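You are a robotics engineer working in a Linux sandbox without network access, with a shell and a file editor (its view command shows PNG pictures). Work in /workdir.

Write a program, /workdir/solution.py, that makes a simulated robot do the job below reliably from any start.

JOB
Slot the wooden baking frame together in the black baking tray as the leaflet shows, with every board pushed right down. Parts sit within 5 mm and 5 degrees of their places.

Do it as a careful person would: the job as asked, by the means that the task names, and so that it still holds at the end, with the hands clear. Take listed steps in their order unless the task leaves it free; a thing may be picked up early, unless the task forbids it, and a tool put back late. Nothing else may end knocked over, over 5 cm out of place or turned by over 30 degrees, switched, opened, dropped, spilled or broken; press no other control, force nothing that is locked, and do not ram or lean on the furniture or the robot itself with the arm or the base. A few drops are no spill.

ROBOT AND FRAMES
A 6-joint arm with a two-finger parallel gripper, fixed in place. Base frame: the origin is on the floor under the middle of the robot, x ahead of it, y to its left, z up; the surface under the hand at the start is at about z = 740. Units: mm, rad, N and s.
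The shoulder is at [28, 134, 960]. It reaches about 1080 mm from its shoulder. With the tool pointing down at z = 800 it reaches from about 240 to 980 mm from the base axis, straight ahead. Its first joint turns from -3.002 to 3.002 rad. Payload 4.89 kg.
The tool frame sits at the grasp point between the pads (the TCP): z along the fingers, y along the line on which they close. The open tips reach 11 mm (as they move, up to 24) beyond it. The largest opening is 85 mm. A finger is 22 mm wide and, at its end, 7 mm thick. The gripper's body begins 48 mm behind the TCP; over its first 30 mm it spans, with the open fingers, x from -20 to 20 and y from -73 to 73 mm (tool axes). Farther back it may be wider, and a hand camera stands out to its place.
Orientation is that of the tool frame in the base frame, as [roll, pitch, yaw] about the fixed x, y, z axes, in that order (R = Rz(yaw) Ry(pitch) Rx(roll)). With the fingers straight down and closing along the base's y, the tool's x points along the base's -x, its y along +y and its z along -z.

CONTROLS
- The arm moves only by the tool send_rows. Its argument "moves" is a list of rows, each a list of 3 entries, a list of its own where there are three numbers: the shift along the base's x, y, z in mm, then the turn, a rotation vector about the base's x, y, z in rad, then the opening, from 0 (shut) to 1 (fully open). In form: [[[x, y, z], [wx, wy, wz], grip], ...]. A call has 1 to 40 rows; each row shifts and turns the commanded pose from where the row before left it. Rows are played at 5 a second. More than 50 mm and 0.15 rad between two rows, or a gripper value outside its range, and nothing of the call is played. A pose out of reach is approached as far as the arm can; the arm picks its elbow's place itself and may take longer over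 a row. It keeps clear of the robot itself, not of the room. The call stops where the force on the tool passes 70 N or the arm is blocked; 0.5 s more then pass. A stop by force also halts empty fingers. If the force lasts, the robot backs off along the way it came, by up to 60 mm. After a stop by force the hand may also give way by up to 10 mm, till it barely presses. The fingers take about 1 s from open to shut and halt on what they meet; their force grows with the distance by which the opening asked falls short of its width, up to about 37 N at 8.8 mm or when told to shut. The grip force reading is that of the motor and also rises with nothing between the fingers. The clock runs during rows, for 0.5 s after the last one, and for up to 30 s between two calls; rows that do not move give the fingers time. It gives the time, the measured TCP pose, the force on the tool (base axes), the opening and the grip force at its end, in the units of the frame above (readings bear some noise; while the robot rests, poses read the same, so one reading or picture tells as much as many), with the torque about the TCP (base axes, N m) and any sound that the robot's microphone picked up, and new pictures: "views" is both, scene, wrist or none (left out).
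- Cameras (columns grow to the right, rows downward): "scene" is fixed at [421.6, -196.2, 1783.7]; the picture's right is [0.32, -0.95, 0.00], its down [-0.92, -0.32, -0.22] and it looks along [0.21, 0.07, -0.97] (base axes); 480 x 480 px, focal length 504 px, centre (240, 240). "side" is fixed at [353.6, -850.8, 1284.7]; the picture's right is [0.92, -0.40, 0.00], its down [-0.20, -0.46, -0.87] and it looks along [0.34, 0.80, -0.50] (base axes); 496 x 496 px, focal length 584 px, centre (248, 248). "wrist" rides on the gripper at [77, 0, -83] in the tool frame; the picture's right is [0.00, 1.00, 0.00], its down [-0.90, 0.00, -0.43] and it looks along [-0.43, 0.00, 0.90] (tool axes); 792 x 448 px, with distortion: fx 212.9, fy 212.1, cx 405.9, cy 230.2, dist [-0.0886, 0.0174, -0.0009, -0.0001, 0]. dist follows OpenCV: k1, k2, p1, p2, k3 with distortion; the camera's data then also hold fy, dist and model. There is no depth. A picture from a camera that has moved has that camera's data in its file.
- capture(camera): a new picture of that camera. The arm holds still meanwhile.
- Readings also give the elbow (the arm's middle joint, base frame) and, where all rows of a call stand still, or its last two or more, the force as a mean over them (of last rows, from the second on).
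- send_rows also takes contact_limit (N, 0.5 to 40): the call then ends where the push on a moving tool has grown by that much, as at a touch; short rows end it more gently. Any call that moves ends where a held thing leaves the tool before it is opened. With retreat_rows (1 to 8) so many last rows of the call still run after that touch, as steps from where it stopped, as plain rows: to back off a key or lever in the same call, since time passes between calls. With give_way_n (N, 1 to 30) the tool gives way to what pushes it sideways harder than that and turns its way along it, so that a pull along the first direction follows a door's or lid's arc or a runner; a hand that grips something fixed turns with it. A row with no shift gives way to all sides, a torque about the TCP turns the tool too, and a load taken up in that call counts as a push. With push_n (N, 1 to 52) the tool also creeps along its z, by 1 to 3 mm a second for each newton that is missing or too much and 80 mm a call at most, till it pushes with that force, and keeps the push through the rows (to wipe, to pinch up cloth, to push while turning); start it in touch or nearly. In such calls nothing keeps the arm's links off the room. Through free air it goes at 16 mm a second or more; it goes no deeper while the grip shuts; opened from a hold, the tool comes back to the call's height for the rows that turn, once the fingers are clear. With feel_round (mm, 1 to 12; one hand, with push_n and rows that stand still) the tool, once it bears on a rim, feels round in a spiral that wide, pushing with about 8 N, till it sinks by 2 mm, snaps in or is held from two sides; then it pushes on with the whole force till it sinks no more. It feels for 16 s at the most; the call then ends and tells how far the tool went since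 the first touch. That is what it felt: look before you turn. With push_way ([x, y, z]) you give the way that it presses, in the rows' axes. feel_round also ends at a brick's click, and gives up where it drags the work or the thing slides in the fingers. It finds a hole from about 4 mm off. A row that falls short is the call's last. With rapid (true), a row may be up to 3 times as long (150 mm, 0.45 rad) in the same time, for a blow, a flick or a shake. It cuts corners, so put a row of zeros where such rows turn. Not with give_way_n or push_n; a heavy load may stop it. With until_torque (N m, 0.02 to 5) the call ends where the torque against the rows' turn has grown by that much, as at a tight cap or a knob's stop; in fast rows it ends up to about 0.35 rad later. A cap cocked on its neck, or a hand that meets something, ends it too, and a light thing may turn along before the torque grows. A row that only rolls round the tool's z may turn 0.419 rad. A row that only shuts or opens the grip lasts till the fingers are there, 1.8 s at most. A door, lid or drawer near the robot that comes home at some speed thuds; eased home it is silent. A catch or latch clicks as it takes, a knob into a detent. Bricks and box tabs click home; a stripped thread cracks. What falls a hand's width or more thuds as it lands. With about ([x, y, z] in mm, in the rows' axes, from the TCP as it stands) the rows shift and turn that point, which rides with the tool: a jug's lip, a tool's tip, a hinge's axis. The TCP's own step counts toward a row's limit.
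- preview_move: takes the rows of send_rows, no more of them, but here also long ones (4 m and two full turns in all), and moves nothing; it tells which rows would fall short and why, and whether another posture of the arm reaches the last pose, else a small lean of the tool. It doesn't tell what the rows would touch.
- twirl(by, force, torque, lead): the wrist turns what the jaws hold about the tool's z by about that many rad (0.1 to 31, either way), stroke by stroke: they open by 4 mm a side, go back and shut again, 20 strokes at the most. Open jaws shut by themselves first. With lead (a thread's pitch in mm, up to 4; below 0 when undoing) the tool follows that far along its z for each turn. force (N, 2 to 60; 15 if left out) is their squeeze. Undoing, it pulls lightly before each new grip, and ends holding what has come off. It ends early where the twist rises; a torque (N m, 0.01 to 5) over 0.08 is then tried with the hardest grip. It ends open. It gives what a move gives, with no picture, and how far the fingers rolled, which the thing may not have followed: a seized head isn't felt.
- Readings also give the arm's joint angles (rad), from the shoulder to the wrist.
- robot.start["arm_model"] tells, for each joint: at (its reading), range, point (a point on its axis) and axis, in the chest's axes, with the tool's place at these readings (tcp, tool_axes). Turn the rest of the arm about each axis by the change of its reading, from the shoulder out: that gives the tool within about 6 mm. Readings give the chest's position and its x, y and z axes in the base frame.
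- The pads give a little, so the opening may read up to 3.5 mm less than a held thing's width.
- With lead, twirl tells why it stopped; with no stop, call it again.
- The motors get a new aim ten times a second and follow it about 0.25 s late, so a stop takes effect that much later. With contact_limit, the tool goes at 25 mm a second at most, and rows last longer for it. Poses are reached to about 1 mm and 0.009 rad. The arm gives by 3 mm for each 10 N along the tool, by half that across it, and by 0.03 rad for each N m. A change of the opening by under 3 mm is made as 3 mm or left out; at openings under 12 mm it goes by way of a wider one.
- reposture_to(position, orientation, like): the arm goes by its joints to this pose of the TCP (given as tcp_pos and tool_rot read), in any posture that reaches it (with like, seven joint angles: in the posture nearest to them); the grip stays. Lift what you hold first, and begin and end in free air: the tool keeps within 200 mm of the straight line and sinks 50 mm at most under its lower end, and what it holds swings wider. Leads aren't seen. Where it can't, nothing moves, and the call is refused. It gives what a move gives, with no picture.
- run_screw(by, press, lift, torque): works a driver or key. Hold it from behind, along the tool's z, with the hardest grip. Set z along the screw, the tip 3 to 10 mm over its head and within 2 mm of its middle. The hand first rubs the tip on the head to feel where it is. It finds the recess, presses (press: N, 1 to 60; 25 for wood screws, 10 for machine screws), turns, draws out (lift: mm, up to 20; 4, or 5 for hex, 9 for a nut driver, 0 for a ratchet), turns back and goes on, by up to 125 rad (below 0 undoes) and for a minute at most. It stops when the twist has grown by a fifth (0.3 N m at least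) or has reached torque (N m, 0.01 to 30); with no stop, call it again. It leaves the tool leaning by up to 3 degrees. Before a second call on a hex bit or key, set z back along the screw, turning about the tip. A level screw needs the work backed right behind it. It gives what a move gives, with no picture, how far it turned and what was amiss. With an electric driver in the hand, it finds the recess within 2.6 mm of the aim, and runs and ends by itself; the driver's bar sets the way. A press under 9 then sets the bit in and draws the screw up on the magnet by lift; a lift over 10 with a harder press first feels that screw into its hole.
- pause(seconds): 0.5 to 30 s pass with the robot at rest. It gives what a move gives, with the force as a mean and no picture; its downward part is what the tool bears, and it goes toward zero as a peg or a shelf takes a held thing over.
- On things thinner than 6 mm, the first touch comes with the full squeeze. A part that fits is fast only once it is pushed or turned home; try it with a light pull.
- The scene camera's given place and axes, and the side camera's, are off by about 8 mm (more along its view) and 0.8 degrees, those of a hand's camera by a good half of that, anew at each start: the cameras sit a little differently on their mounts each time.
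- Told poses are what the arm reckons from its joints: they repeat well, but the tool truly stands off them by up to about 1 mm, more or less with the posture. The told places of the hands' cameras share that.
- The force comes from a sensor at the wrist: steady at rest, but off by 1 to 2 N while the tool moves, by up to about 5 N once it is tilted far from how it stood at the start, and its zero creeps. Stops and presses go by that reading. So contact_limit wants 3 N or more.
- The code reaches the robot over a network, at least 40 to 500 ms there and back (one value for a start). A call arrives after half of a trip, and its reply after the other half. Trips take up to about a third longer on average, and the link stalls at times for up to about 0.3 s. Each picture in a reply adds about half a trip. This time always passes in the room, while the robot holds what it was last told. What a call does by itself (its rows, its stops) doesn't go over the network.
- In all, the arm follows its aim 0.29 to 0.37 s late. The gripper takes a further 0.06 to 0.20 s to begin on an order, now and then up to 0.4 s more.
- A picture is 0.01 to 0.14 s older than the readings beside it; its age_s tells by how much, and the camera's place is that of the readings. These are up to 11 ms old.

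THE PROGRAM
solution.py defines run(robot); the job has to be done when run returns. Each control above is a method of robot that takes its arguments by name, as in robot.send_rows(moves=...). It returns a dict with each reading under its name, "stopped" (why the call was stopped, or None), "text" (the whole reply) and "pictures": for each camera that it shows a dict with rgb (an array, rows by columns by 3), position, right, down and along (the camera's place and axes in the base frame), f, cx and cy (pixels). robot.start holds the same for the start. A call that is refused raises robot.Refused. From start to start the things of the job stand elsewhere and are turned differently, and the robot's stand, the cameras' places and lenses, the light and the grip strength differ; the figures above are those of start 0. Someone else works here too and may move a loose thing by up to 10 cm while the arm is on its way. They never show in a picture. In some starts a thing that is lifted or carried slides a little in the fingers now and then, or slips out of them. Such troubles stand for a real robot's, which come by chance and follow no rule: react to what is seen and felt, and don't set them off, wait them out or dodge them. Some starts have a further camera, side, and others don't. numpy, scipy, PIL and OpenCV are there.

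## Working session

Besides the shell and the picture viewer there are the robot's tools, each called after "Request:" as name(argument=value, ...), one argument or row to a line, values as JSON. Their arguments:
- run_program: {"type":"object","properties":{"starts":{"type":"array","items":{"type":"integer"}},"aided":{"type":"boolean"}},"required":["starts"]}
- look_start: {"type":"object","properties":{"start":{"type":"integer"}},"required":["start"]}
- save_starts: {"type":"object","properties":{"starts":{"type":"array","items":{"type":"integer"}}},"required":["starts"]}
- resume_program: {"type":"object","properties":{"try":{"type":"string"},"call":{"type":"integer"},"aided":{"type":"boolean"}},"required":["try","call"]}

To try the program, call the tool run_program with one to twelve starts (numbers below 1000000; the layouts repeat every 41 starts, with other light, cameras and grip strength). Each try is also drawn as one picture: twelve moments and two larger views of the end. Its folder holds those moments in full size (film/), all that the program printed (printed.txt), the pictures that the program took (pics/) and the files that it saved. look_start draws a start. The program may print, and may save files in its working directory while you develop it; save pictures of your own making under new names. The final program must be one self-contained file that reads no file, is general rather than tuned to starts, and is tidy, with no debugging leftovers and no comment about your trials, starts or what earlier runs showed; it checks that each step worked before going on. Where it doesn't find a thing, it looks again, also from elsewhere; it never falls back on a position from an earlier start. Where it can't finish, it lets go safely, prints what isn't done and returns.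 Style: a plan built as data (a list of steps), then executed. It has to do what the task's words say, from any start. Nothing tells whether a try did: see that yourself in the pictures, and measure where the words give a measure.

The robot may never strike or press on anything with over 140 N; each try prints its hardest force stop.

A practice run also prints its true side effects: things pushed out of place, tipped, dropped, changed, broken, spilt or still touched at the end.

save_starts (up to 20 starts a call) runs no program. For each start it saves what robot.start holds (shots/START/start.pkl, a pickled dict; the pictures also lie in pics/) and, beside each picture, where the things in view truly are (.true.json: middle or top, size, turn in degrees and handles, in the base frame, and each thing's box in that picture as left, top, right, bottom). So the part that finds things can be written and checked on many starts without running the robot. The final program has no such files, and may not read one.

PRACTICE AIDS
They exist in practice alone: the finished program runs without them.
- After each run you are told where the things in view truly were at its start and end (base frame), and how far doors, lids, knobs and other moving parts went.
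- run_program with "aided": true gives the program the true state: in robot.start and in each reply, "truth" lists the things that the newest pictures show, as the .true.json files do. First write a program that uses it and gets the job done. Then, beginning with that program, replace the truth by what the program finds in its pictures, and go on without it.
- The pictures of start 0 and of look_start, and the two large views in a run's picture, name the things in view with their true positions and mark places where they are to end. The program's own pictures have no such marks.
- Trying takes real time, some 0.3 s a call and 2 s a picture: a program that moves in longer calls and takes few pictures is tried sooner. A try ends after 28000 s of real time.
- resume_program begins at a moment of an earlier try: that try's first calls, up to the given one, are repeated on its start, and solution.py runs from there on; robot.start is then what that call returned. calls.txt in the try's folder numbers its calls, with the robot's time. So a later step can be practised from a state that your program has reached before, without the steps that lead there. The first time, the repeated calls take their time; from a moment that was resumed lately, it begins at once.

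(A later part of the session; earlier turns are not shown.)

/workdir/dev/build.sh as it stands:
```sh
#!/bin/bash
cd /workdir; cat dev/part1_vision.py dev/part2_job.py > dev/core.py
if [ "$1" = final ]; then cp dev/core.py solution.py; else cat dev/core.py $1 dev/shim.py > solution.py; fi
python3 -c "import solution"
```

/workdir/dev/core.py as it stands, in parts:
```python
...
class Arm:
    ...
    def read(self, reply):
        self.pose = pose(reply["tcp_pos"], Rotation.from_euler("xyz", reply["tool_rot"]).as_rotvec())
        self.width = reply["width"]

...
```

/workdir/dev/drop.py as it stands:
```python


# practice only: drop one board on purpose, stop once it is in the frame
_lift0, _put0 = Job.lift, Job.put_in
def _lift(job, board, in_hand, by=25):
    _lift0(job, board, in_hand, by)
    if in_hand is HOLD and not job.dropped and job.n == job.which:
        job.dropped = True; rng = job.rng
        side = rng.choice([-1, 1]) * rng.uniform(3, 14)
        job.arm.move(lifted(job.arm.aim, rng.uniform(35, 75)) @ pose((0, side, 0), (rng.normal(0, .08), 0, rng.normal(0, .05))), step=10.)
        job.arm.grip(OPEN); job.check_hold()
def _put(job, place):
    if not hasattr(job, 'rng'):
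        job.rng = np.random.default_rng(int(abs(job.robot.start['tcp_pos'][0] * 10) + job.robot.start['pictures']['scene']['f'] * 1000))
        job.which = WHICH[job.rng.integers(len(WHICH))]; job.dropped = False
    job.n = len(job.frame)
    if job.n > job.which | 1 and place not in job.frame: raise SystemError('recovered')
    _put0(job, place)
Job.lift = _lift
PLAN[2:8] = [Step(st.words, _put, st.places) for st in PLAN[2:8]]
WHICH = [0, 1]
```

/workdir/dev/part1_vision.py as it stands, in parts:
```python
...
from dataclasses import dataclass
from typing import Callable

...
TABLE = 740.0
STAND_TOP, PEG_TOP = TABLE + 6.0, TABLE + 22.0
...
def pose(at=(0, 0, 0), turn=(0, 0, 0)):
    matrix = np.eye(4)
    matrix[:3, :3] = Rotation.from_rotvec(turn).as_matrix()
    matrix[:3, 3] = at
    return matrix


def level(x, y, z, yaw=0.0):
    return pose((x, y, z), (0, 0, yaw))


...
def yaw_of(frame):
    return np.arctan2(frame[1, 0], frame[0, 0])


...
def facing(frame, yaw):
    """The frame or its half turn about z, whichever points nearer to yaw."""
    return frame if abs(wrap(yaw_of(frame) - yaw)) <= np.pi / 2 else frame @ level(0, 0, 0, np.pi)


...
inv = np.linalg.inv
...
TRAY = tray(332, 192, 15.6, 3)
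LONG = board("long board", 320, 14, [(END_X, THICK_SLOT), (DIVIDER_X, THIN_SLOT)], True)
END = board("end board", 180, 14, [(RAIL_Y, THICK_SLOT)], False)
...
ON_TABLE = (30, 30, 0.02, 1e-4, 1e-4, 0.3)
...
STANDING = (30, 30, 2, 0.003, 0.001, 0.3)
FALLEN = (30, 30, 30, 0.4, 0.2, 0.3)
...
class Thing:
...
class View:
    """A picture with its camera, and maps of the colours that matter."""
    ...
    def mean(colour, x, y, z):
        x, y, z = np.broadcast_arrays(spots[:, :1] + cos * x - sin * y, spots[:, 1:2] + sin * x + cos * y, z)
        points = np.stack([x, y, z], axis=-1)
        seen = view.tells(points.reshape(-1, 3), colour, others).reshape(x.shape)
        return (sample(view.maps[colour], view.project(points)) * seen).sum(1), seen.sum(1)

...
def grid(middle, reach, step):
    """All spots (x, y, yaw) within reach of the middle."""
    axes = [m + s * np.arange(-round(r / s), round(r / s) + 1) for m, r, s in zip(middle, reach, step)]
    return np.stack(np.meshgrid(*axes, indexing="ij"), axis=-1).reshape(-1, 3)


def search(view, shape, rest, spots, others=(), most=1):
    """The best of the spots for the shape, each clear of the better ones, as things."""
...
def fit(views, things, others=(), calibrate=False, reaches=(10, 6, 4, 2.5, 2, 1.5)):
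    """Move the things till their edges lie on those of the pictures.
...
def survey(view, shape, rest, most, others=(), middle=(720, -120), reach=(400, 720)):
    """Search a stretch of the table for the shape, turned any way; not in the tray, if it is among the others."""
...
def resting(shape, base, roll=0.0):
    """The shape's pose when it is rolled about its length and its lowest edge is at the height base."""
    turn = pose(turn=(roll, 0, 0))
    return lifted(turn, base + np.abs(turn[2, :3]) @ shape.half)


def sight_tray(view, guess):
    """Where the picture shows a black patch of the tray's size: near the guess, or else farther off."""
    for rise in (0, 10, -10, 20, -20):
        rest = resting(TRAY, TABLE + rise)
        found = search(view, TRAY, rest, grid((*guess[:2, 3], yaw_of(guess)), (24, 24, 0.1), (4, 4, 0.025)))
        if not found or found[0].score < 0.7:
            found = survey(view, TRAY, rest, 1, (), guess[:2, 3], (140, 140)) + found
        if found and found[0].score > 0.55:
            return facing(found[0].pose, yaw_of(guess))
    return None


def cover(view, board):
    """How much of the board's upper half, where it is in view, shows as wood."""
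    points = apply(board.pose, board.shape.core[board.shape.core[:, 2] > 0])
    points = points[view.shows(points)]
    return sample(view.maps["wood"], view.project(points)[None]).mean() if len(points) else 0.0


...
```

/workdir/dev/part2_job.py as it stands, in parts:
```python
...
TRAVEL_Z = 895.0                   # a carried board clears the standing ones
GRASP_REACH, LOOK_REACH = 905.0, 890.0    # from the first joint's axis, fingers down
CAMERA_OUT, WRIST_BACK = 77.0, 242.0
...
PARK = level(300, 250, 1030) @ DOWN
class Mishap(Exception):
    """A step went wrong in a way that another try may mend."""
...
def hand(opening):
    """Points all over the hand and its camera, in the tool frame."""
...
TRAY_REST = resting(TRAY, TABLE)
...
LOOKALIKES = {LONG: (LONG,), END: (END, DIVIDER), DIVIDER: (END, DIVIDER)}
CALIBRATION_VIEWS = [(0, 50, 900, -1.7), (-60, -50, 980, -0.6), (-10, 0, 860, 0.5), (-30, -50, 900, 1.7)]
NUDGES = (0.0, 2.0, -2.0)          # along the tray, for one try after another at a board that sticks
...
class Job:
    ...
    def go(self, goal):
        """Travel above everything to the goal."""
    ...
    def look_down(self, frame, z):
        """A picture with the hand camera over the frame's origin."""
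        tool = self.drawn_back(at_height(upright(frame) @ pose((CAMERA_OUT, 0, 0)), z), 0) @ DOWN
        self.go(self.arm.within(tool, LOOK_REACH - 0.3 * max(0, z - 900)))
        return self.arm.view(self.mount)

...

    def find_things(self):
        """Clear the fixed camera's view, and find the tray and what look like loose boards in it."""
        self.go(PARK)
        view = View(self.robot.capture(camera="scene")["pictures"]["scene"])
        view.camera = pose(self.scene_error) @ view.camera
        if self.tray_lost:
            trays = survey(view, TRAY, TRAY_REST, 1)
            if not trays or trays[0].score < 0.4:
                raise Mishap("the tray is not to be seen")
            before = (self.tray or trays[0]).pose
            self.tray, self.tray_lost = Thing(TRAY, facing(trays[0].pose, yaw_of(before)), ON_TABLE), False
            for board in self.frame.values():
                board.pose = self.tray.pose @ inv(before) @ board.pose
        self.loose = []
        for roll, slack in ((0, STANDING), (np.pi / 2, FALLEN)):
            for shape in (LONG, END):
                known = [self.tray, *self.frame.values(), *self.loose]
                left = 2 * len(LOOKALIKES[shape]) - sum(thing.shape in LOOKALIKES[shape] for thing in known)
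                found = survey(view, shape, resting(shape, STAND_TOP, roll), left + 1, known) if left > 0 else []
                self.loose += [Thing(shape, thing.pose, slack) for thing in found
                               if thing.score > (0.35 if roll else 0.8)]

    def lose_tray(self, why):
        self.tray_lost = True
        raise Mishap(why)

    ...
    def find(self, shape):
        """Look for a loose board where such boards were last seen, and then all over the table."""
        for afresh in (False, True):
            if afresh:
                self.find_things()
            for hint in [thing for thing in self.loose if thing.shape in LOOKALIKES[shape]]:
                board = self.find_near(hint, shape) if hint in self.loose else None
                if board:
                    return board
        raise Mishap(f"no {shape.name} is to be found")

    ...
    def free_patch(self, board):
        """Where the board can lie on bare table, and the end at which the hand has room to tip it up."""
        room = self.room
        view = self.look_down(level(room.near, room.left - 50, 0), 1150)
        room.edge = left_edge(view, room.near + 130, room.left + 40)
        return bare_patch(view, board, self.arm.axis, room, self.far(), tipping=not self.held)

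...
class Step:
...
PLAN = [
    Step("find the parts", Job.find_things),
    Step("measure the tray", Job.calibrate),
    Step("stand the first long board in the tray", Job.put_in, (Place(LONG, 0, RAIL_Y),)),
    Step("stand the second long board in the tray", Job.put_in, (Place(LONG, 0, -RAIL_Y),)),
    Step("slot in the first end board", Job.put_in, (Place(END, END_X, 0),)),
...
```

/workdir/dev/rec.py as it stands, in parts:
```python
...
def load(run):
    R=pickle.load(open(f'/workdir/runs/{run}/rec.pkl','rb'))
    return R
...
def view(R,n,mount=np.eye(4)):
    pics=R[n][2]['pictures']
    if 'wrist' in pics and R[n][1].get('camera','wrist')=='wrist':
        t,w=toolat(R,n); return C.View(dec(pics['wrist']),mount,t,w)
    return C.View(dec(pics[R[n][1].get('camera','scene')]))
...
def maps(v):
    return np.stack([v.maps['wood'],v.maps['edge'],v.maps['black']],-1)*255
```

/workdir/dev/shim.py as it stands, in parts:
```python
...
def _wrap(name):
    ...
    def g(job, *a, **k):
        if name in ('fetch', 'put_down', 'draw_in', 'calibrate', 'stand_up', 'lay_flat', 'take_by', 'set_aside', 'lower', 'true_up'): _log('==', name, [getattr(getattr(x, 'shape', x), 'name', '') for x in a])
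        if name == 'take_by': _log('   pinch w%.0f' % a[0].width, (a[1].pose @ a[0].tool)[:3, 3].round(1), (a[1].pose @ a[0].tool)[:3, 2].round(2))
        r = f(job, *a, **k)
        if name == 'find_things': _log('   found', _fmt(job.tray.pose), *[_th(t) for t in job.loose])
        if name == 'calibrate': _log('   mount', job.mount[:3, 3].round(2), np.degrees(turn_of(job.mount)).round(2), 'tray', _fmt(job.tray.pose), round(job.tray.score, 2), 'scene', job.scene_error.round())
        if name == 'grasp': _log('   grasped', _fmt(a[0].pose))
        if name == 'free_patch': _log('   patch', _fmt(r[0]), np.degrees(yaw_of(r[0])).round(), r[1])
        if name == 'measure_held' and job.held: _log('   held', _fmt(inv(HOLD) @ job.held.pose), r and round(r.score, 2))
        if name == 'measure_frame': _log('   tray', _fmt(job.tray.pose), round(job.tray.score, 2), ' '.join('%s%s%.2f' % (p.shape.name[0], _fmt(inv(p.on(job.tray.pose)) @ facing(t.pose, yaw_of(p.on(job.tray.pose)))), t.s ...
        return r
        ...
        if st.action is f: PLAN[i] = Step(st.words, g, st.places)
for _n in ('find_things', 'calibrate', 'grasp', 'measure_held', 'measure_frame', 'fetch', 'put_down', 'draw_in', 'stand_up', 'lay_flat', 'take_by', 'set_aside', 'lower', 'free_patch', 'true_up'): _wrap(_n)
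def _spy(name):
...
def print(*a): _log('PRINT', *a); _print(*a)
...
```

```bash
cd /workdir/dev; python3 - <<'E'
s=open('part1_vision.py').read()
old=s[s.index('def sight_tray'):s.index('def cover')]
new='''def sight_tray(view, guess):
    """Where the picture shows a black patch of about the tray's size: near the guess, or else farther off."""
    rests = [resting(TRAY, TABLE + rise) for rise in (0, 10, -10, 20, -20)]
    near = grid((*guess[:2, 3], yaw_of(guess)), (24, 24, 0.1), (4, 4, 0.025))
    found = [thing for rest in rests for thing in search(view, TRAY, rest, near)]
    if all(thing.score < 0.7 for thing in found):
        found += [thing for rest in rests for thing in survey(view, TRAY, rest, 1, (), guess[:2, 3], (140, 140))]
    best = max(found, key=lambda thing: thing.score, default=None)
    return facing(best.pose, yaw_of(guess)) if best and best.score > 0.55 else None


'''
open('part1_vision.py','w').write(s.replace(old,new))
E
./build.sh; cat > t_c3.py <<'E'
from rec import *
import re,glob,os,time
from multiprocessing import Pool
def do(run):
    L=open(f'/workdir/runs/{run}/log.txt').read()
    m=re.search(r'found \((\S+) (\S+) \S+ y(\S+)',L)
    if not m: return None
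    R=load(run); ns=[i for i,r in enumerate(R) if r[0]=='capture' and r[1]['camera']=='wrist'][:4]
    tr=[t for r in R[:12] for t in r[2].get('truth',[]) if 'tray' in t['name']][0]
    tray=C.Thing(C.TRAY,C.level(float(m[1]),float(m[2]),747.8,np.radians(float(m[3]))),C.ON_TABLE); views=[];spots=[];t0=time.process_time()
    for n in ns:
        views.append(view(R,n)); p=C.sight_tray(views[-1],tray.pose)
        if p is None: return run,0,99,99,0
        tray.pose=p; spots.append(p[:2,3])
    tray.pose=C.level(*np.mean(spots,0),0,C.yaw_of(tray.pose))@C.TRAY_REST
    e0=np.linalg.norm(tray.pose[:2,3]-tr['centre'][:2])
    C.fit(views,[tray],calibrate=True,reaches=C.FAR_OFF)
    return run,round(tray.score,2),round(e0,1),round(np.linalg.norm(tray.pose[:2,3]-tr['centre'][:2]),1),round(time.process_time()-t0,1)
if __name__=='__main__':
    runs=sorted(os.path.basename(d) for d in glob.glob('/workdir/runs/0[12]*') if os.path.exists(d+'/rec.pkl') and int(os.path.basename(d)[:3])>=14)
    cv2.setNumThreads(1)
    with Pool(2) as p: res=[r for r in p.map(do,runs) if r]
    a=np.array([r[1:] for r in res],float); print(len(a),a.mean(0).round(2),a.min(0),a.max(0))
    for r in res:
        if r[1]<0.95 or r[3]>2.6: print(r)
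E
time OMP_NUM_THREADS=1 python3 t_c3.py
```

```text
110 [0.99 3.52 1.41 2.92] [0.97 0.5  0.5  1.5 ] [ 1.   8.3  3.  23.1]
('014_start4', np.float64(1.0), np.float64(6.3), np.float64(3.0), 2.7)
real	2m57.037s
user	5m20.233s
sys	0m5.296s
```

```bash
cd /workdir/dev; cp part1_vision.py part1_v029.bak; cp part2_job.py part2_v029.bak; sed -i 's/^WHICH = .*/WHICH = [2, 3, 4, 4, 5]/' drop.py; ./build.sh dev/drop.py
```

```text
(no output)
```

Request:
run_program(
  starts=[114,125,126,127,128,129,130,131],
  aided=true,
)

```text
start 114: the program ran to its end; ended at 295 s after 146 calls; force stops 0; side effects: none; picture: runs/030_start114/film.png
truly, at the start (base frame, mm): black baking tray middle [671.0, -170.0, 748.0], turned 58.0 degrees; long board middle [656.0, 162.0, 775.0], turned 10.0 degrees; end board middle [713.0, -548.0, 775.0], turned -93.0 degrees; thin divider middle [649.0, -545.0, 775.0], turned -93.0 degrees; long board middle [667.0, 99.0, 775.0], turned 10.0 degrees; end board middle [841.0, -554.0, 775.0], turned -93.0 degrees; thin divider middle [777.0, -551.0, 775.0], turned -93.0 degrees
truly, at the end (base frame, mm): black baking tray middle [671.0, -170.0, 748.0], turned 58.0 degrees; long board middle [620.0, -139.0, 773.0], turned 59.0 degrees; end board middle [603.0, -284.0, 773.0], turned -31.0 degrees; thin divider middle [580.0, -542.0, 775.0], turned -93.0 degrees; long board middle [722.0, -202.0, 773.0], turned 59.0 degrees; end board middle [740.0, -58.0, 773.0], turned 148.0 degrees; thin divider middle [710.0, -549.0, 775.0], turned -93.0 degrees; baking frame leaflet middle [958.0, -167.0, 873.0], turned -89.0 degrees; drying stand middle [661.0, 130.0, 751.0], turned 10.0 degrees; drying stand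 middle [677.0, -547.0, 751.0], turned -93.0 degrees
slot in the first end board: the end board has slipped out of the fingers
recovered

start 125: the program ran to its end; ended at 428 s after 192 calls; force stops 0; side effects: none; picture: runs/030_start125/film.png
truly, at the start (base frame, mm): black baking tray middle [810.0, -178.0, 748.0], turned 120.0 degrees; long board middle [806.0, 168.0, 775.0], turned -21.0 degrees; end board middle [756.0, -512.0, 775.0], turned -73.0 degrees; thin divider middle [694.0, -530.0, 775.0], turned -73.0 degrees; long board middle [783.0, 108.0, 775.0], turned -21.0 degrees; end board middle [878.0, -475.0, 775.0], turned -73.0 degrees; thin divider middle [817.0, -493.0, 775.0], turned -73.0 degrees; drying stand middle [786.0, -502.0, 751.0], turned -73.0 degrees
truly, at the end (base frame, mm): black baking tray middle [810.0, -178.0, 748.0], turned 120.0 degrees; long board middle [758.0, -208.0, 773.0], turned -60.0 degrees; end board middle [874.0, -292.0, 773.0], turned -150.0 degrees; thin divider middle [832.0, -216.0, 773.0], turned -150.0 degrees; long board middle [862.0, -148.0, 773.0], turned -60.0 degrees; end board middle [745.0, -63.0, 773.0], turned -150.0 degrees; thin divider middle [788.0, -140.0, 773.0], turned 30.0 degrees; baking frame leaflet middle [1162.0, -111.0, 873.0], turned -87.0 degrees; drying stand middle [795.0, 138.0, 751.0], turned -21.0 degrees; drying stand middle [784.0, -502.0, 751.0], turned -72.0 degrees
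slot in the first divider: the thin divider has slipped out of the fingers
The frame stands in the tray, with every board right down.

start 126: the program ran to its end; ended at 332 s after 182 calls; force stops 0; side effects: none; picture: runs/030_start126/film.png
truly, at the start (base frame, mm): black baking tray middle [694.0, -210.0, 748.0], turned -123.0 degrees; long board middle [711.0, 155.0, 775.0], turned -24.0 degrees; end board middle [662.0, -544.0, 775.0], turned -104.0 degrees; thin divider middle [600.0, -528.0, 775.0], turned -104.0 degrees; long board middle [685.0, 96.0, 775.0], turned -24.0 degrees; end board middle [786.0, -575.0, 775.0], turned -104.0 degrees; thin divider middle [724.0, -559.0, 775.0], turned -104.0 degrees
truly, at the end (base frame, mm): black baking tray middle [694.0, -210.0, 748.0], turned -123.0 degrees; long board middle [745.0, -243.0, 773.0], turned 57.0 degrees; end board middle [623.0, -321.0, 773.0], turned -33.0 degrees; thin divider middle [670.0, -248.0, 773.0], turned -33.0 degrees; long board middle [644.0, -178.0, 773.0], turned 57.0 degrees; end board middle [766.0, -100.0, 773.0], turned -33.0 degrees; thin divider middle [718.0, -173.0, 773.0], turned 147.0 degrees; baking frame leaflet middle [1037.0, -298.0, 873.0], turned -96.0 degrees; drying stand middle [690.0, -552.0, 751.0], turned -104.0 degrees; drying stand middle [698.0, 125.0, 751.0], turned -24.0 degrees
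stand the first long board in the tray: the long board has slipped out of the fingers
slot in the first divider: the thin divider has slipped out of the fingers
The frame stands in the tray, with every board right down.

start 127: the program ran to its end; ended at 371 s after 185 calls; force stops 0; side effects: none; picture: runs/030_start127/film.png
truly, at the start (base frame, mm): black baking tray middle [588.0, -51.0, 748.0], turned 90.0 degrees; long board middle [648.0, 228.0, 775.0], turned -2.0 degrees; end board middle [619.0, -451.0, 775.0], turned -100.0 degrees; thin divider middle [556.0, -440.0, 775.0], turned -100.0 degrees; long board middle [646.0, 164.0, 775.0], turned -2.0 degrees; end board middle [745.0, -472.0, 775.0], turned -100.0 degrees; thin divider middle [682.0, -462.0, 775.0], turned -100.0 degrees; drying stand middle [647.0, 196.0, 751.0], turned -2.0 degrees; drying stand middle [650.0, -456.0, 751.0], turned -100.0 degrees; baking frame leaflet middle [939.0, -160.0, 873.0], turned -81.0 degrees
truly, at the end (base frame, mm): black baking tray middle [588.0, -51.0, 748.0], turned 90.0 degrees; long board middle [530.0, -50.0, 773.0], turned -90.0 degrees; end board middle [590.0, -182.0, 773.0], turned 180.0 degrees; thin divider middle [590.0, -95.0, 773.0], turned 0.0 degrees; long board middle [650.0, -51.0, 773.0], turned -90.0 degrees; end board middle [591.0, 81.0, 773.0], turned 180.0 degrees; thin divider middle [591.0, -7.0, 773.0], turned 180.0 degrees; drying stand middle [647.0, 196.0, 751.0], turned -2.0 degrees; baking frame leaflet middle [939.0, -160.0, 873.0], turned -81.0 degrees
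slot in the second divider: the thin divider has slipped out of the fingers
The frame stands in the tray, with every board right down.

start 128: the program ran to its end; ended at 390 s after 180 calls; force stops 0; side effects: none; picture: runs/030_start128/film.png
truly, at the start (base frame, mm): black baking tray middle [619.0, -84.0, 748.0], turned -26.0 degrees; long board middle [719.0, 240.0, 775.0], turned 12.0 degrees; end board middle [536.0, -425.0, 775.0], turned -94.0 degrees; thin divider middle [472.0, -420.0, 775.0], turned -94.0 degrees; long board middle [733.0, 177.0, 775.0], turned 12.0 degrees; end board middle [664.0, -434.0, 775.0], turned -94.0 degrees; thin divider middle [600.0, -430.0, 775.0], turned -94.0 degrees; drying stand middle [726.0, 209.0, 751.0], turned 12.0 degrees; baking frame leaflet middle [952.0, -114.0, 873.0], turned -97.0 degrees
truly, at the end (base frame, mm): black baking tray middle [619.0, -84.0, 748.0], turned -26.0 degrees; long board middle [593.0, -139.0, 773.0], turned -26.0 degrees; end board middle [738.0, -142.0, 773.0], turned -116.0 degrees; thin divider middle [659.0, -104.0, 773.0], turned -116.0 degrees; long board middle [646.0, -31.0, 773.0], turned -26.0 degrees; end board middle [500.0, -27.0, 773.0], turned -116.0 degrees; thin divider middle [579.0, -66.0, 773.0], turned -116.0 degrees; drying stand middle [726.0, 209.0, 751.0], turned 12.0 degrees; baking frame leaflet middle [952.0, -114.0, 873.0], turned -97.0 degrees; drying stand middle [569.0, -428.0, 751.0], turned -94.0 degrees
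slot in the first divider: the thin divider has slipped out of the fingers
The frame stands in the tray, with every board right down.

start 129: the program ran to its end; ended at 334 s after 144 calls; force stops 0; side effects: none; picture: runs/030_start129/film.png
truly, at the start (base frame, mm): black baking tray middle [729.0, -132.0, 748.0], turned 85.0 degrees; long board middle [628.0, 147.0, 775.0], turned 3.0 degrees; end board middle [600.0, -472.0, 775.0], turned -113.0 degrees; thin divider middle [541.0, -447.0, 775.0], turned -113.0 degrees; long board middle [631.0, 83.0, 775.0], turned 3.0 degrees; end board middle [718.0, -523.0, 775.0], turned -113.0 degrees; thin divider middle [659.0, -498.0, 775.0], turned -113.0 degrees; drying stand middle [629.0, 115.0, 751.0], turned 3.0 degrees
truly, at the end (base frame, mm): black baking tray middle [729.0, -132.0, 748.0], turned 85.0 degrees; long board middle [669.0, -130.0, 773.0], turned 85.0 degrees; end board middle [719.0, -266.0, 773.0], turned 175.0 degrees; thin divider middle [541.0, -447.0, 775.0], turned -113.0 degrees; long board middle [789.0, -140.0, 773.0], turned 85.0 degrees; end board middle [740.0, -4.0, 773.0], turned 175.0 degrees; thin divider middle [659.0, -497.0, 775.0], turned -113.0 degrees; baking frame leaflet middle [960.0, -234.0, 873.0], turned -87.0 degrees; drying stand middle [629.0, 115.0, 751.0], turned 3.0 degrees; drying stand middle [629.0, -485.0, 751.0], turned -113.0 degrees
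slot in the second end board: the end board has slipped out of the fingers
recovered

start 130: the program ran to its end; ended at 464 s after 215 calls; force stops 0; side effects: none; picture: runs/030_start130/film.png
truly, at the start (base frame, mm): black baking tray middle [721.0, -221.0, 748.0], turned -102.0 degrees; long board middle [745.0, 118.0, 775.0], turned 17.0 degrees; end board middle [646.0, -549.0, 775.0], turned -124.0 degrees; thin divider middle [593.0, -513.0, 775.0], turned -124.0 degrees; long board middle [764.0, 56.0, 775.0], turned 17.0 degrees; end board middle [752.0, -620.0, 775.0], turned -124.0 degrees; thin divider middle [699.0, -585.0, 775.0], turned -124.0 degrees; drying stand middle [755.0, 87.0, 751.0], turned 17.0 degrees
truly, at the end (base frame, mm): black baking tray middle [721.0, -221.0, 748.0], turned -102.0 degrees; long board middle [781.0, -235.0, 773.0], turned 78.0 degrees; end board middle [693.0, -351.0, 773.0], turned 168.0 degrees; thin divider middle [713.0, -265.0, 773.0], turned 168.0 degrees; long board middle [663.0, -209.0, 773.0], turned 78.0 degrees; end board middle [750.0, -93.0, 773.0], turned 168.0 degrees; thin divider middle [731.0, -179.0, 773.0], turned 168.0 degrees; baking frame leaflet middle [1057.0, -124.0, 873.0], turned -87.0 degrees; drying stand middle [755.0, 87.0, 751.0], turned 17.0 degrees; drying stand middle [670.0, -566.0, 751.0], turned -124.0 degrees
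slot in the first divider: the thin divider has slipped out of the fingers
slot in the first divider: the fingers did not close on the thin divider
The frame stands in the tray, with every board right down.

start 131: the program ran to its end; ended at 500 s after 229 calls; force stops 0; side effects: none; picture: runs/030_start131/film.png
truly, at the start (base frame, mm): black baking tray middle [778.0, -140.0, 748.0], turned -179.0 degrees; long board middle [785.0, 301.0, 775.0], turned -22.0 degrees; end board middle [735.0, -384.0, 775.0], turned -100.0 degrees; thin divider middle [672.0, -373.0, 775.0], turned -100.0 degrees; long board middle [761.0, 242.0, 775.0], turned -22.0 degrees; end board middle [861.0, -406.0, 775.0], turned -100.0 degrees; thin divider middle [798.0, -395.0, 775.0], turned -100.0 degrees
truly, at the end (base frame, mm): black baking tray middle [778.0, -140.0, 748.0], turned -179.0 degrees; long board middle [780.0, -201.0, 773.0], turned 1.0 degrees; end board middle [647.0, -142.0, 773.0], turned -89.0 degrees; thin divider middle [735.0, -141.0, 773.0], turned -90.0 degrees; long board middle [779.0, -81.0, 773.0], turned 1.0 degrees; end board middle [911.0, -139.0, 773.0], turned -90.0 degrees; thin divider middle [823.0, -141.0, 773.0], turned -90.0 degrees; baking frame leaflet middle [1102.0, -19.0, 873.0], turned -90.0 degrees; drying stand middle [764.0, -389.0, 751.0], turned -100.0 degrees; drying stand middle [773.0, 272.0, 751.0], turned -22.0 degrees
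stand the first long board in the tray: the long board has slipped out of the fingers
stand the first long board in the tray: the fingers did not close on the long board
slot in the second divider: the thin divider has slipped out of the fingers
slot in the second divider: the thin divider is not under the hand
The frame stands in the tray, with every board right down.
```

```bash
cd /workdir/dev; python3 - <<'E'
s=open('part2_job.py').read()
old=s[s.index('    def find_things(self):'):s.index('    def lose_tray')]
new='''    def overviews(self):
        """Pictures of the whole table, one after the other: from the fixed camera, then from the raised hand."""
        self.go(PARK)
        view = View(self.robot.capture(camera="scene")["pictures"]["scene"])
        view.camera = pose(self.scene_error) @ view.camera
        yield view
        for x, y, yaw in OUTLOOKS:
            yield self.look_down(level(x, y, 0, yaw), HIGH_Z)

    def find_things(self):
        """Find the tray, and the boards round it."""
        for view in self.overviews():
            trays = survey(view, TRAY, TRAY_REST, 1)
            if trays and trays[0].score > 0.4:
                break
        else:
            raise Mishap("the tray is not to be seen")
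        before = (self.tray or trays[0]).pose
        self.tray, self.tray_lost = Thing(TRAY, facing(trays[0].pose, yaw_of(before)), ON_TABLE), False
        for board in self.frame.values():
            board.pose = self.tray.pose @ inv(before) @ board.pose
        self.note_boards(view)

    def note_boards(self, view):
        """Note what look like loose boards in an overview."""
        self.loose = []
        for roll, slack in ((0, STANDING), (np.pi / 2, FALLEN)):
            for shape in (LONG, END):
                known = [self.tray, *self.frame.values(), *self.loose]
                left = 2 * len(LOOKALIKES[shape]) - sum(thing.shape in LOOKALIKES[shape] for thing in known)
                found = survey(view, shape, resting(shape, STAND_TOP, roll), left + 1, known) if left > 0 else []
                self.loose += [Thing(shape, thing.pose, slack) for thing in found
                               if thing.score > (0.35 if roll else 0.8)]

'''
s=s.replace(old,new)
s=s.replace('''        for afresh in (False, True):
            if afresh:
                self.find_things()
''','''        for view in chain([None], self.overviews()):
            if view:
                self.note_boards(view)
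''')
s=s.replace('''room.left - 50, 0), 1150)''','''room.left - 50, 0), HIGH_Z)''')
s=s.replace('''GRASP_REACH, LOOK_REACH =''','''HIGH_Z = 1150.0                    # the hand camera sees most of the table
GRASP_REACH, LOOK_REACH =''')
s=s.replace('''CALIBRATION_VIEWS = [''','''OUTLOOKS = [(620, 0, -1.5), (560, -250, 1.5)]
CALIBRATION_VIEWS = [''')
open('part2_job.py','w').write(s)
s=open('part1_vision.py').read()
s=s.replace('from typing import Callable','from itertools import chain\nfrom typing import Callable')
open('part1_vision.py','w').write(s)
E
cat > blind.py <<'E'


# practice only: the fixed camera shows nothing; stop after the first end board
_ov0, _put0 = Job.overviews, Job.put_in
def _ov(job):
    for i, v in enumerate(_ov0(job)):
        if i == 0:
            for k in v.maps: v.maps[k] = v.maps[k] * 0
        yield v
def _put(job, place):
    if len(job.frame) >= 3: raise SystemError('enough')
    _put0(job, place)
Job.overviews = _ov
PLAN[2:8] = [Step(st.words, _put, st.places) for st in PLAN[2:8]]
E
sed -i "s/if name == 'find_things': _log('   found'/if name == 'note_boards': _log('   found'/; s/for _n in ('find_things', /for _n in ('note_boards', /" shim.py; ./build.sh dev/blind.py
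```

```text
(no output)
```

Request:
run_program(
  starts=[132,133,134],
  aided=true,
)

```text
start 132: the program ran to its end; ended at 196 s after 87 calls; force stops 0; side effects: none; picture: runs/031_start132/film.png
truly, at the start (base frame, mm): black baking tray middle [710.0, -62.0, 748.0], turned -17.0 degrees; long board middle [720.0, 244.0, 775.0], turned -7.0 degrees; end board middle [733.0, -436.0, 775.0], turned -104.0 degrees; thin divider middle [671.0, -420.0, 775.0], turned -104.0 degrees; long board middle [712.0, 180.0, 775.0], turned -7.0 degrees; end board middle [857.0, -468.0, 775.0], turned -104.0 degrees; thin divider middle [795.0, -452.0, 775.0], turned -104.0 degrees
truly, at the end (base frame, mm): black baking tray middle [710.0, -62.0, 748.0], turned -17.0 degrees; long board middle [694.0, -118.0, 773.0], turned -17.0 degrees; end board middle [709.0, -430.0, 775.0], turned -105.0 degrees; thin divider middle [645.0, -414.0, 775.0], turned -105.0 degrees; long board middle [730.0, -3.0, 773.0], turned -17.0 degrees; end board middle [586.0, -22.0, 773.0], turned -107.0 degrees; thin divider middle [771.0, -446.0, 775.0], turned -105.0 degrees; drying stand middle [716.0, 212.0, 751.0], turned -7.0 degrees; baking frame leaflet middle [1067.0, -74.0, 873.0], turned -89.0 degrees
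enough

start 133: the program ran to its end; ended at 209 s after 76 calls; force stops 0; side effects: none; picture: runs/031_start133/film.png
truly, at the start (base frame, mm): black baking tray middle [757.0, -54.0, 748.0], turned -99.0 degrees; long board middle [828.0, 296.0, 775.0], turned 8.0 degrees; end board middle [752.0, -405.0, 775.0], turned -75.0 degrees; thin divider middle [690.0, -421.0, 775.0], turned -75.0 degrees; long board middle [836.0, 233.0, 775.0], turned 8.0 degrees; end board middle [876.0, -373.0, 775.0], turned -75.0 degrees; thin divider middle [814.0, -389.0, 775.0], turned -75.0 degrees; drying stand middle [832.0, 265.0, 751.0], turned 8.0 degrees
truly, at the end (base frame, mm): black baking tray middle [757.0, -54.0, 748.0], turned -99.0 degrees; long board middle [697.0, -45.0, 773.0], turned 81.0 degrees; end board middle [752.0, -405.0, 775.0], turned -75.0 degrees; thin divider middle [690.0, -421.0, 775.0], turned -75.0 degrees; long board middle [815.0, -63.0, 773.0], turned 81.0 degrees; end board middle [777.0, 76.0, 773.0], turned -9.0 degrees; thin divider middle [814.0, -389.0, 775.0], turned -75.0 degrees; baking frame leaflet middle [1122.0, 48.0, 873.0], turned -88.0 degrees; drying stand middle [832.0, 265.0, 751.0], turned 8.0 degrees; drying stand middle [783.0, -397.0, 751.0], turned -75.0 degrees
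enough

start 134: the program ran to its end; ended at 233 s after 86 calls; force stops 0; side effects: none; picture: runs/031_start134/film.png
truly, at the start (base frame, mm): black baking tray middle [765.0, -125.0, 748.0], turned 1.0 degrees; long board middle [820.0, 133.0, 775.0], turned -15.0 degrees; end board middle [773.0, -363.0, 775.0], turned -84.0 degrees; thin divider middle [709.0, -370.0, 775.0], turned -84.0 degrees; long board middle [804.0, 71.0, 775.0], turned -15.0 degrees; end board middle [900.0, -349.0, 775.0], turned -84.0 degrees; thin divider middle [837.0, -356.0, 775.0], turned -84.0 degrees
truly, at the end (base frame, mm): black baking tray middle [765.0, -125.0, 748.0], turned 1.0 degrees; long board middle [763.0, -64.0, 773.0], turned 1.0 degrees; end board middle [762.0, -364.0, 775.0], turned -84.0 degrees; thin divider middle [697.0, -371.0, 775.0], turned -84.0 degrees; long board middle [766.0, -183.0, 773.0], turned 1.0 degrees; end board middle [897.0, -120.0, 773.0], turned -89.0 degrees; thin divider middle [826.0, -357.0, 775.0], turned -84.0 degrees; drying stand middle [794.0, -361.0, 751.0], turned -84.0 degrees; drying stand middle [812.0, 102.0, 751.0], turned -15.0 degrees; baking frame leaflet middle [1114.0, -181.0, 873.0], turned -85.0 degrees
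slot in the first end board: the tray is not where it was
enough
```

```bash
cd /workdir; for s in 132 133 134; do grep -E "^   found|capture|mount|sight_|== fetch|grasped" runs/031_start$s/log.txt | sed "s/ [pr]-\?0\.[0-9]*//g" | cut -c1-330 | grep -v "capture wrist" | head -14; echo; done
```

```text
  #2 capture scene
   found (706.6 -66.0 747.8 y-17.09) l(708.9 170.2 775.0 y-8.21)0.00 e(730.3 -433.5 775.0 y76.39)0.00 e(791.8 -450.8 775.0 y76.48)0.00 e(670.0 -417.6 775.0 y76.39)0.00 e(856.5 -466.6 775.0 y71.67)0.00 l(1000.6 -190.6 753.0 y63.22 r90.00)0.00 l(790.9 221.7 753.0 y14.09 r90.00)0.00
   mount [  3.34   0.91 -17.64] [-0.1  -0.29 -0.05] tray (710.6 -62.7 747.8 y-17.16) 0.99 scene [ 4.  3. -0.]
== fetch ['long board']
   sight_again 0.0s
   sight_standing 1.0s l(712.2 179.2 774.9 y-7.35)0.87 l(720.4 242.7 774.8 y-7.34)0.73
   sight_fallen 0.3s None
   grasped (720.4 242.5 774.8 y-7.37)
== fetch ['long board']
   sight_again 0.0s
   sight_standing 0.6s l(712.3 178.9 775.0 y-7.38)0.86
   grasped (712.5 179.2 775.0 y-7.38)
== fetch ['end board']
   sight_again 0.0s

  #2 capture scene
   found (756.6 -64.6 747.8 y81.17) l(839.4 223.4 775.0 y8.28)0.00 e(754.5 -424.3 775.0 y-74.06)0.00 e(821.4 -409.6 775.0 y-74.52)0.00 e(690.0 -439.8 775.0 y-76.42)0.00 l(1115.9 -3.2 753.0 y71.96 r90.00)0.00 l(1119.0 192.0 753.0 y-72.00 r90.00)0.00
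   mount [ 2.25 -6.66  1.74] [ 0.49  0.02 -0.21] tray (757.2 -51.5 747.8 y81.17) 1.0 scene [ 1. 13.  0.]
== fetch ['long board']
   sight_again 0.0s
   sight_standing 1.2s l(828.1 298.9 775.1 y7.70)0.81 l(836.3 235.4 774.5 y7.70)0.92
   grasped (827.7 298.8 775.4 y7.68)
== fetch ['long board']
   sight_again 0.0s
   sight_standing 0.4s l(836.4 235.3 774.4 y7.70)0.89
   grasped (836.3 235.3 774.9 y7.65)
== fetch ['end board']
   sight_again 0.0s
   sight_standing 3.8s e(877.7 -370.6 774.8 y-75.27)0.93 e(753.5 -403.3 775.2 y-75.28)0.88 t(691.7 -419.5 775.2 y-75.38)0.84 t(815.7 -386.9 774.9 y-75.29)0.92

  #2 capture scene
   found (768.0 -115.6 747.8 y1.67) l(808.4 79.0 775.0 y-14.29)0.00 l(823.8 140.4 775.0 y-14.09)0.00 e(780.3 -358.3 775.0 y-83.13)0.00 e(715.4 -367.9 775.0 y-83.45)0.00 e(1094.3 -235.0 753.0 y59.43 r90.00)0.00 e(1094.1 -364.0 753.0 y-89.07 r90.00)0.00
   mount [-4.85 10.73  5.88] [0.31 0.23 0.12] tray (766.4 -125.4 747.8 y1.41) 1.0 scene [ -2. -10.  -0.]
== fetch ['long board']
   sight_again 0.0s
   sight_standing 1.2s l(804.5 70.2 775.0 y-14.76)0.72 l(820.8 132.1 774.9 y-14.76)0.72
   grasped (821.3 131.8 774.8 y-14.81)
== fetch ['long board']
   sight_again 0.0s
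   sight_standing 0.6s l(804.4 69.9 774.0 y-14.79)0.82
   grasped (805.0 70.2 774.0 y-14.76)
== fetch ['end board']
   sight_again 0.0s
   sight_standing 4.3s t(837.7 -356.6 775.0 y-83.66)0.91 e(901.5 -349.5 774.9 y-83.70)0.92 t(710.1 -370.9 775.1 y-83.69)0.83 e(773.9 -364.0 775.1 y-83.67)0.90
```

```bash
cd /workdir; cp dev/part1_vision.py dev/part1_v031.bak; cp dev/part2_job.py dev/part2_v031.bak; dev/build.sh final; python3 - <<'E'
import ast,re,collections
src=open('solution.py').read(); t=ast.parse(src)
words=collections.Counter(re.findall(r'[A-Za-z_]\w*',re.sub(r'"""[\s\S]*?"""|#.*','',src)))
print('once:',[w for w,c in words.items() if c==1 and any(isinstance(n,(ast.FunctionDef,ast.ClassDef)) and n.name==w or isinstance(n,ast.Name) and n.id==w and isinstance(n.ctx,ast.Store) or isinstance(n,ast.alias) and (n.asname or n.name)==w or isinstance(n,ast.Attribute) and n.attr==w and isinstance(n.ctx,ast.Store) for n in ast.walk(t))])
for f in ast.walk(t):
    if isinstance(f,ast.FunctionDef):
        loads={n.id for n in ast.walk(f) if isinstance(n,ast.Name) and isinstance(n.ctx,ast.Load)}
        st={n.id for n in ast.walk(f) if isinstance(n,ast.Name) and isinstance(n.ctx,ast.Store)}|{a.arg for a in f.args.args}
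        if st-loads-{'_'}: print(f.name,st-loads)
attrs_s={n.attr for n in ast.walk(t) if isinstance(n,ast.Attribute) and isinstance(n.ctx,ast.Store)}; attrs_l={n.attr for n in ast.walk(t) if isinstance(n,ast.Attribute) and isinstance(n.ctx,ast.Load)}
print(attrs_s-attrs_l)
print(max(map(len,src.split('\n'))), len(src.split('\n')))
E
grep -n -i "start\b\|trial\|debug\|truth\|open(" solution.py | head -20; grep -n "#" solution.py | cut -c1-130
```

```text
once: ['run']
set()
118 1332
585:        self.read(robot.start)
587:        self.axis = (np.array(robot.start["chest position"]) + robot.start["arm_model"]["point"][0])[:2]
834:        start = at_height(arm.aim, max(arm.aim[2, 3], z))
836:        path = [start, end, goal]
837:        turn = yaw_of(end @ DOWN) - yaw_of(start @ DOWN)
838:        if apart(start, end) > 120 or abs(turn) > 0.3:
840:            a, b = self.drawn_back(start, swing), self.drawn_back(end, swing)
841:            half_way = level(*(a[:3, 3] + b[:3, 3]) / 2, yaw_of(start @ DOWN) + turn / 2) @ DOWN
1174:        start = self.arm.pose[:3, 3]
1176:        return (self.arm.pose[:3, 3] - start) * [1, 1, 0]
21:HEIGHT = 58.0                      # of every board
23:RAIL_Y, END_X, DIVIDER_X = 60.0, 132.0, 44.0    # places, from the tray's middle
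25:BITE = 11.0                        # the TCP grips this far under a board's top
28:# ---------------------------------------------------------------- geometry
96:DOWN = pose(turn=(0, np.pi, 0))    # fingers down, hand camera on the side of -x
97:HOLD = inv(pose((0, 0, HEIGHT / 2 - BITE)) @ DOWN)     # a gripped board, in the tool frame
100:# ------------------------------------------------------------------ shapes
163:# How far a fit may move a thing along and about its own axes (standard deviations).
177:    score: float = 0.0             # 0 till the hand camera has measured it
179:    contrast: float = 0.065        # the least step in a picture that counts as one of its edges
189:# ------------------------------------------------------------------ vision
562:# --------------------------------------------------------------------- arm
565:PINCHED = 17.0                     # a wider hold is on a board's end tooth, not on its faces
566:HOVER = 41.0                       # from a grip back to where the open tips clear the board
568:TRAVEL_Z = 895.0                   # a carried board clears the standing ones
569:HIGH_Z = 1150.0                    # the hand camera sees most of the table
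570:GRASP_REACH, LOOK_REACH = 905.0, 890.0    # from the first joint's axis, fingers down
573:THIN_TIP = 7.0                     # so far from its end a finger is thin enough for a slot
681:    tool: np.ndarray               # in the board's frame
711:    near: float                    # the least x of the parts
712:    left: float                    # their greatest y
713:    edge: float                    # the y beyond which other furniture may stand
778:# --------------------------------------------------------------------- job
793:FAR_OFF = (16, 12, 8, 6, 4, 2.5, 2, 1.5)    # reaches for the fit of a thing whose place is known roughly
794:SEEN = 0.35                        # the least score of a board in the frame that counts as seen
798:NUDGES = (0.0, 2.0, -2.0)          # along the tray, for one try after another at a board that sticks
810:        self.loose = []            # boards still to be put in, as last seen; the freshest first
811:        self.frame = {}            # place -> board in the tray
812:        self.held = None           # board in the hand, with its pose in the tool frame
814:        self.drawn = np.zeros(3)   # how far the stand has been drawn from its place
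815:        self.jams = 0              # how often the board in the hand has stuck
816:        self.doubts = 0            # and how often a look has failed while it was there
817:        self.bad_grips = []        # tool poses at which the fingers got no hold
819:    # ---- getting about
860:    # ---- finding things
943:        broadside = np.pi / 2 if shape is LONG else 0.0    # or its ends would be out of the picture
1013:    # ---- taking boards and letting go
1094:    # ---- boards that have fallen over
1150:    # ---- fetching boards from their stands
1195:    # ---- building the frame
1293:# -------------------------------------------------------------------- plan
```

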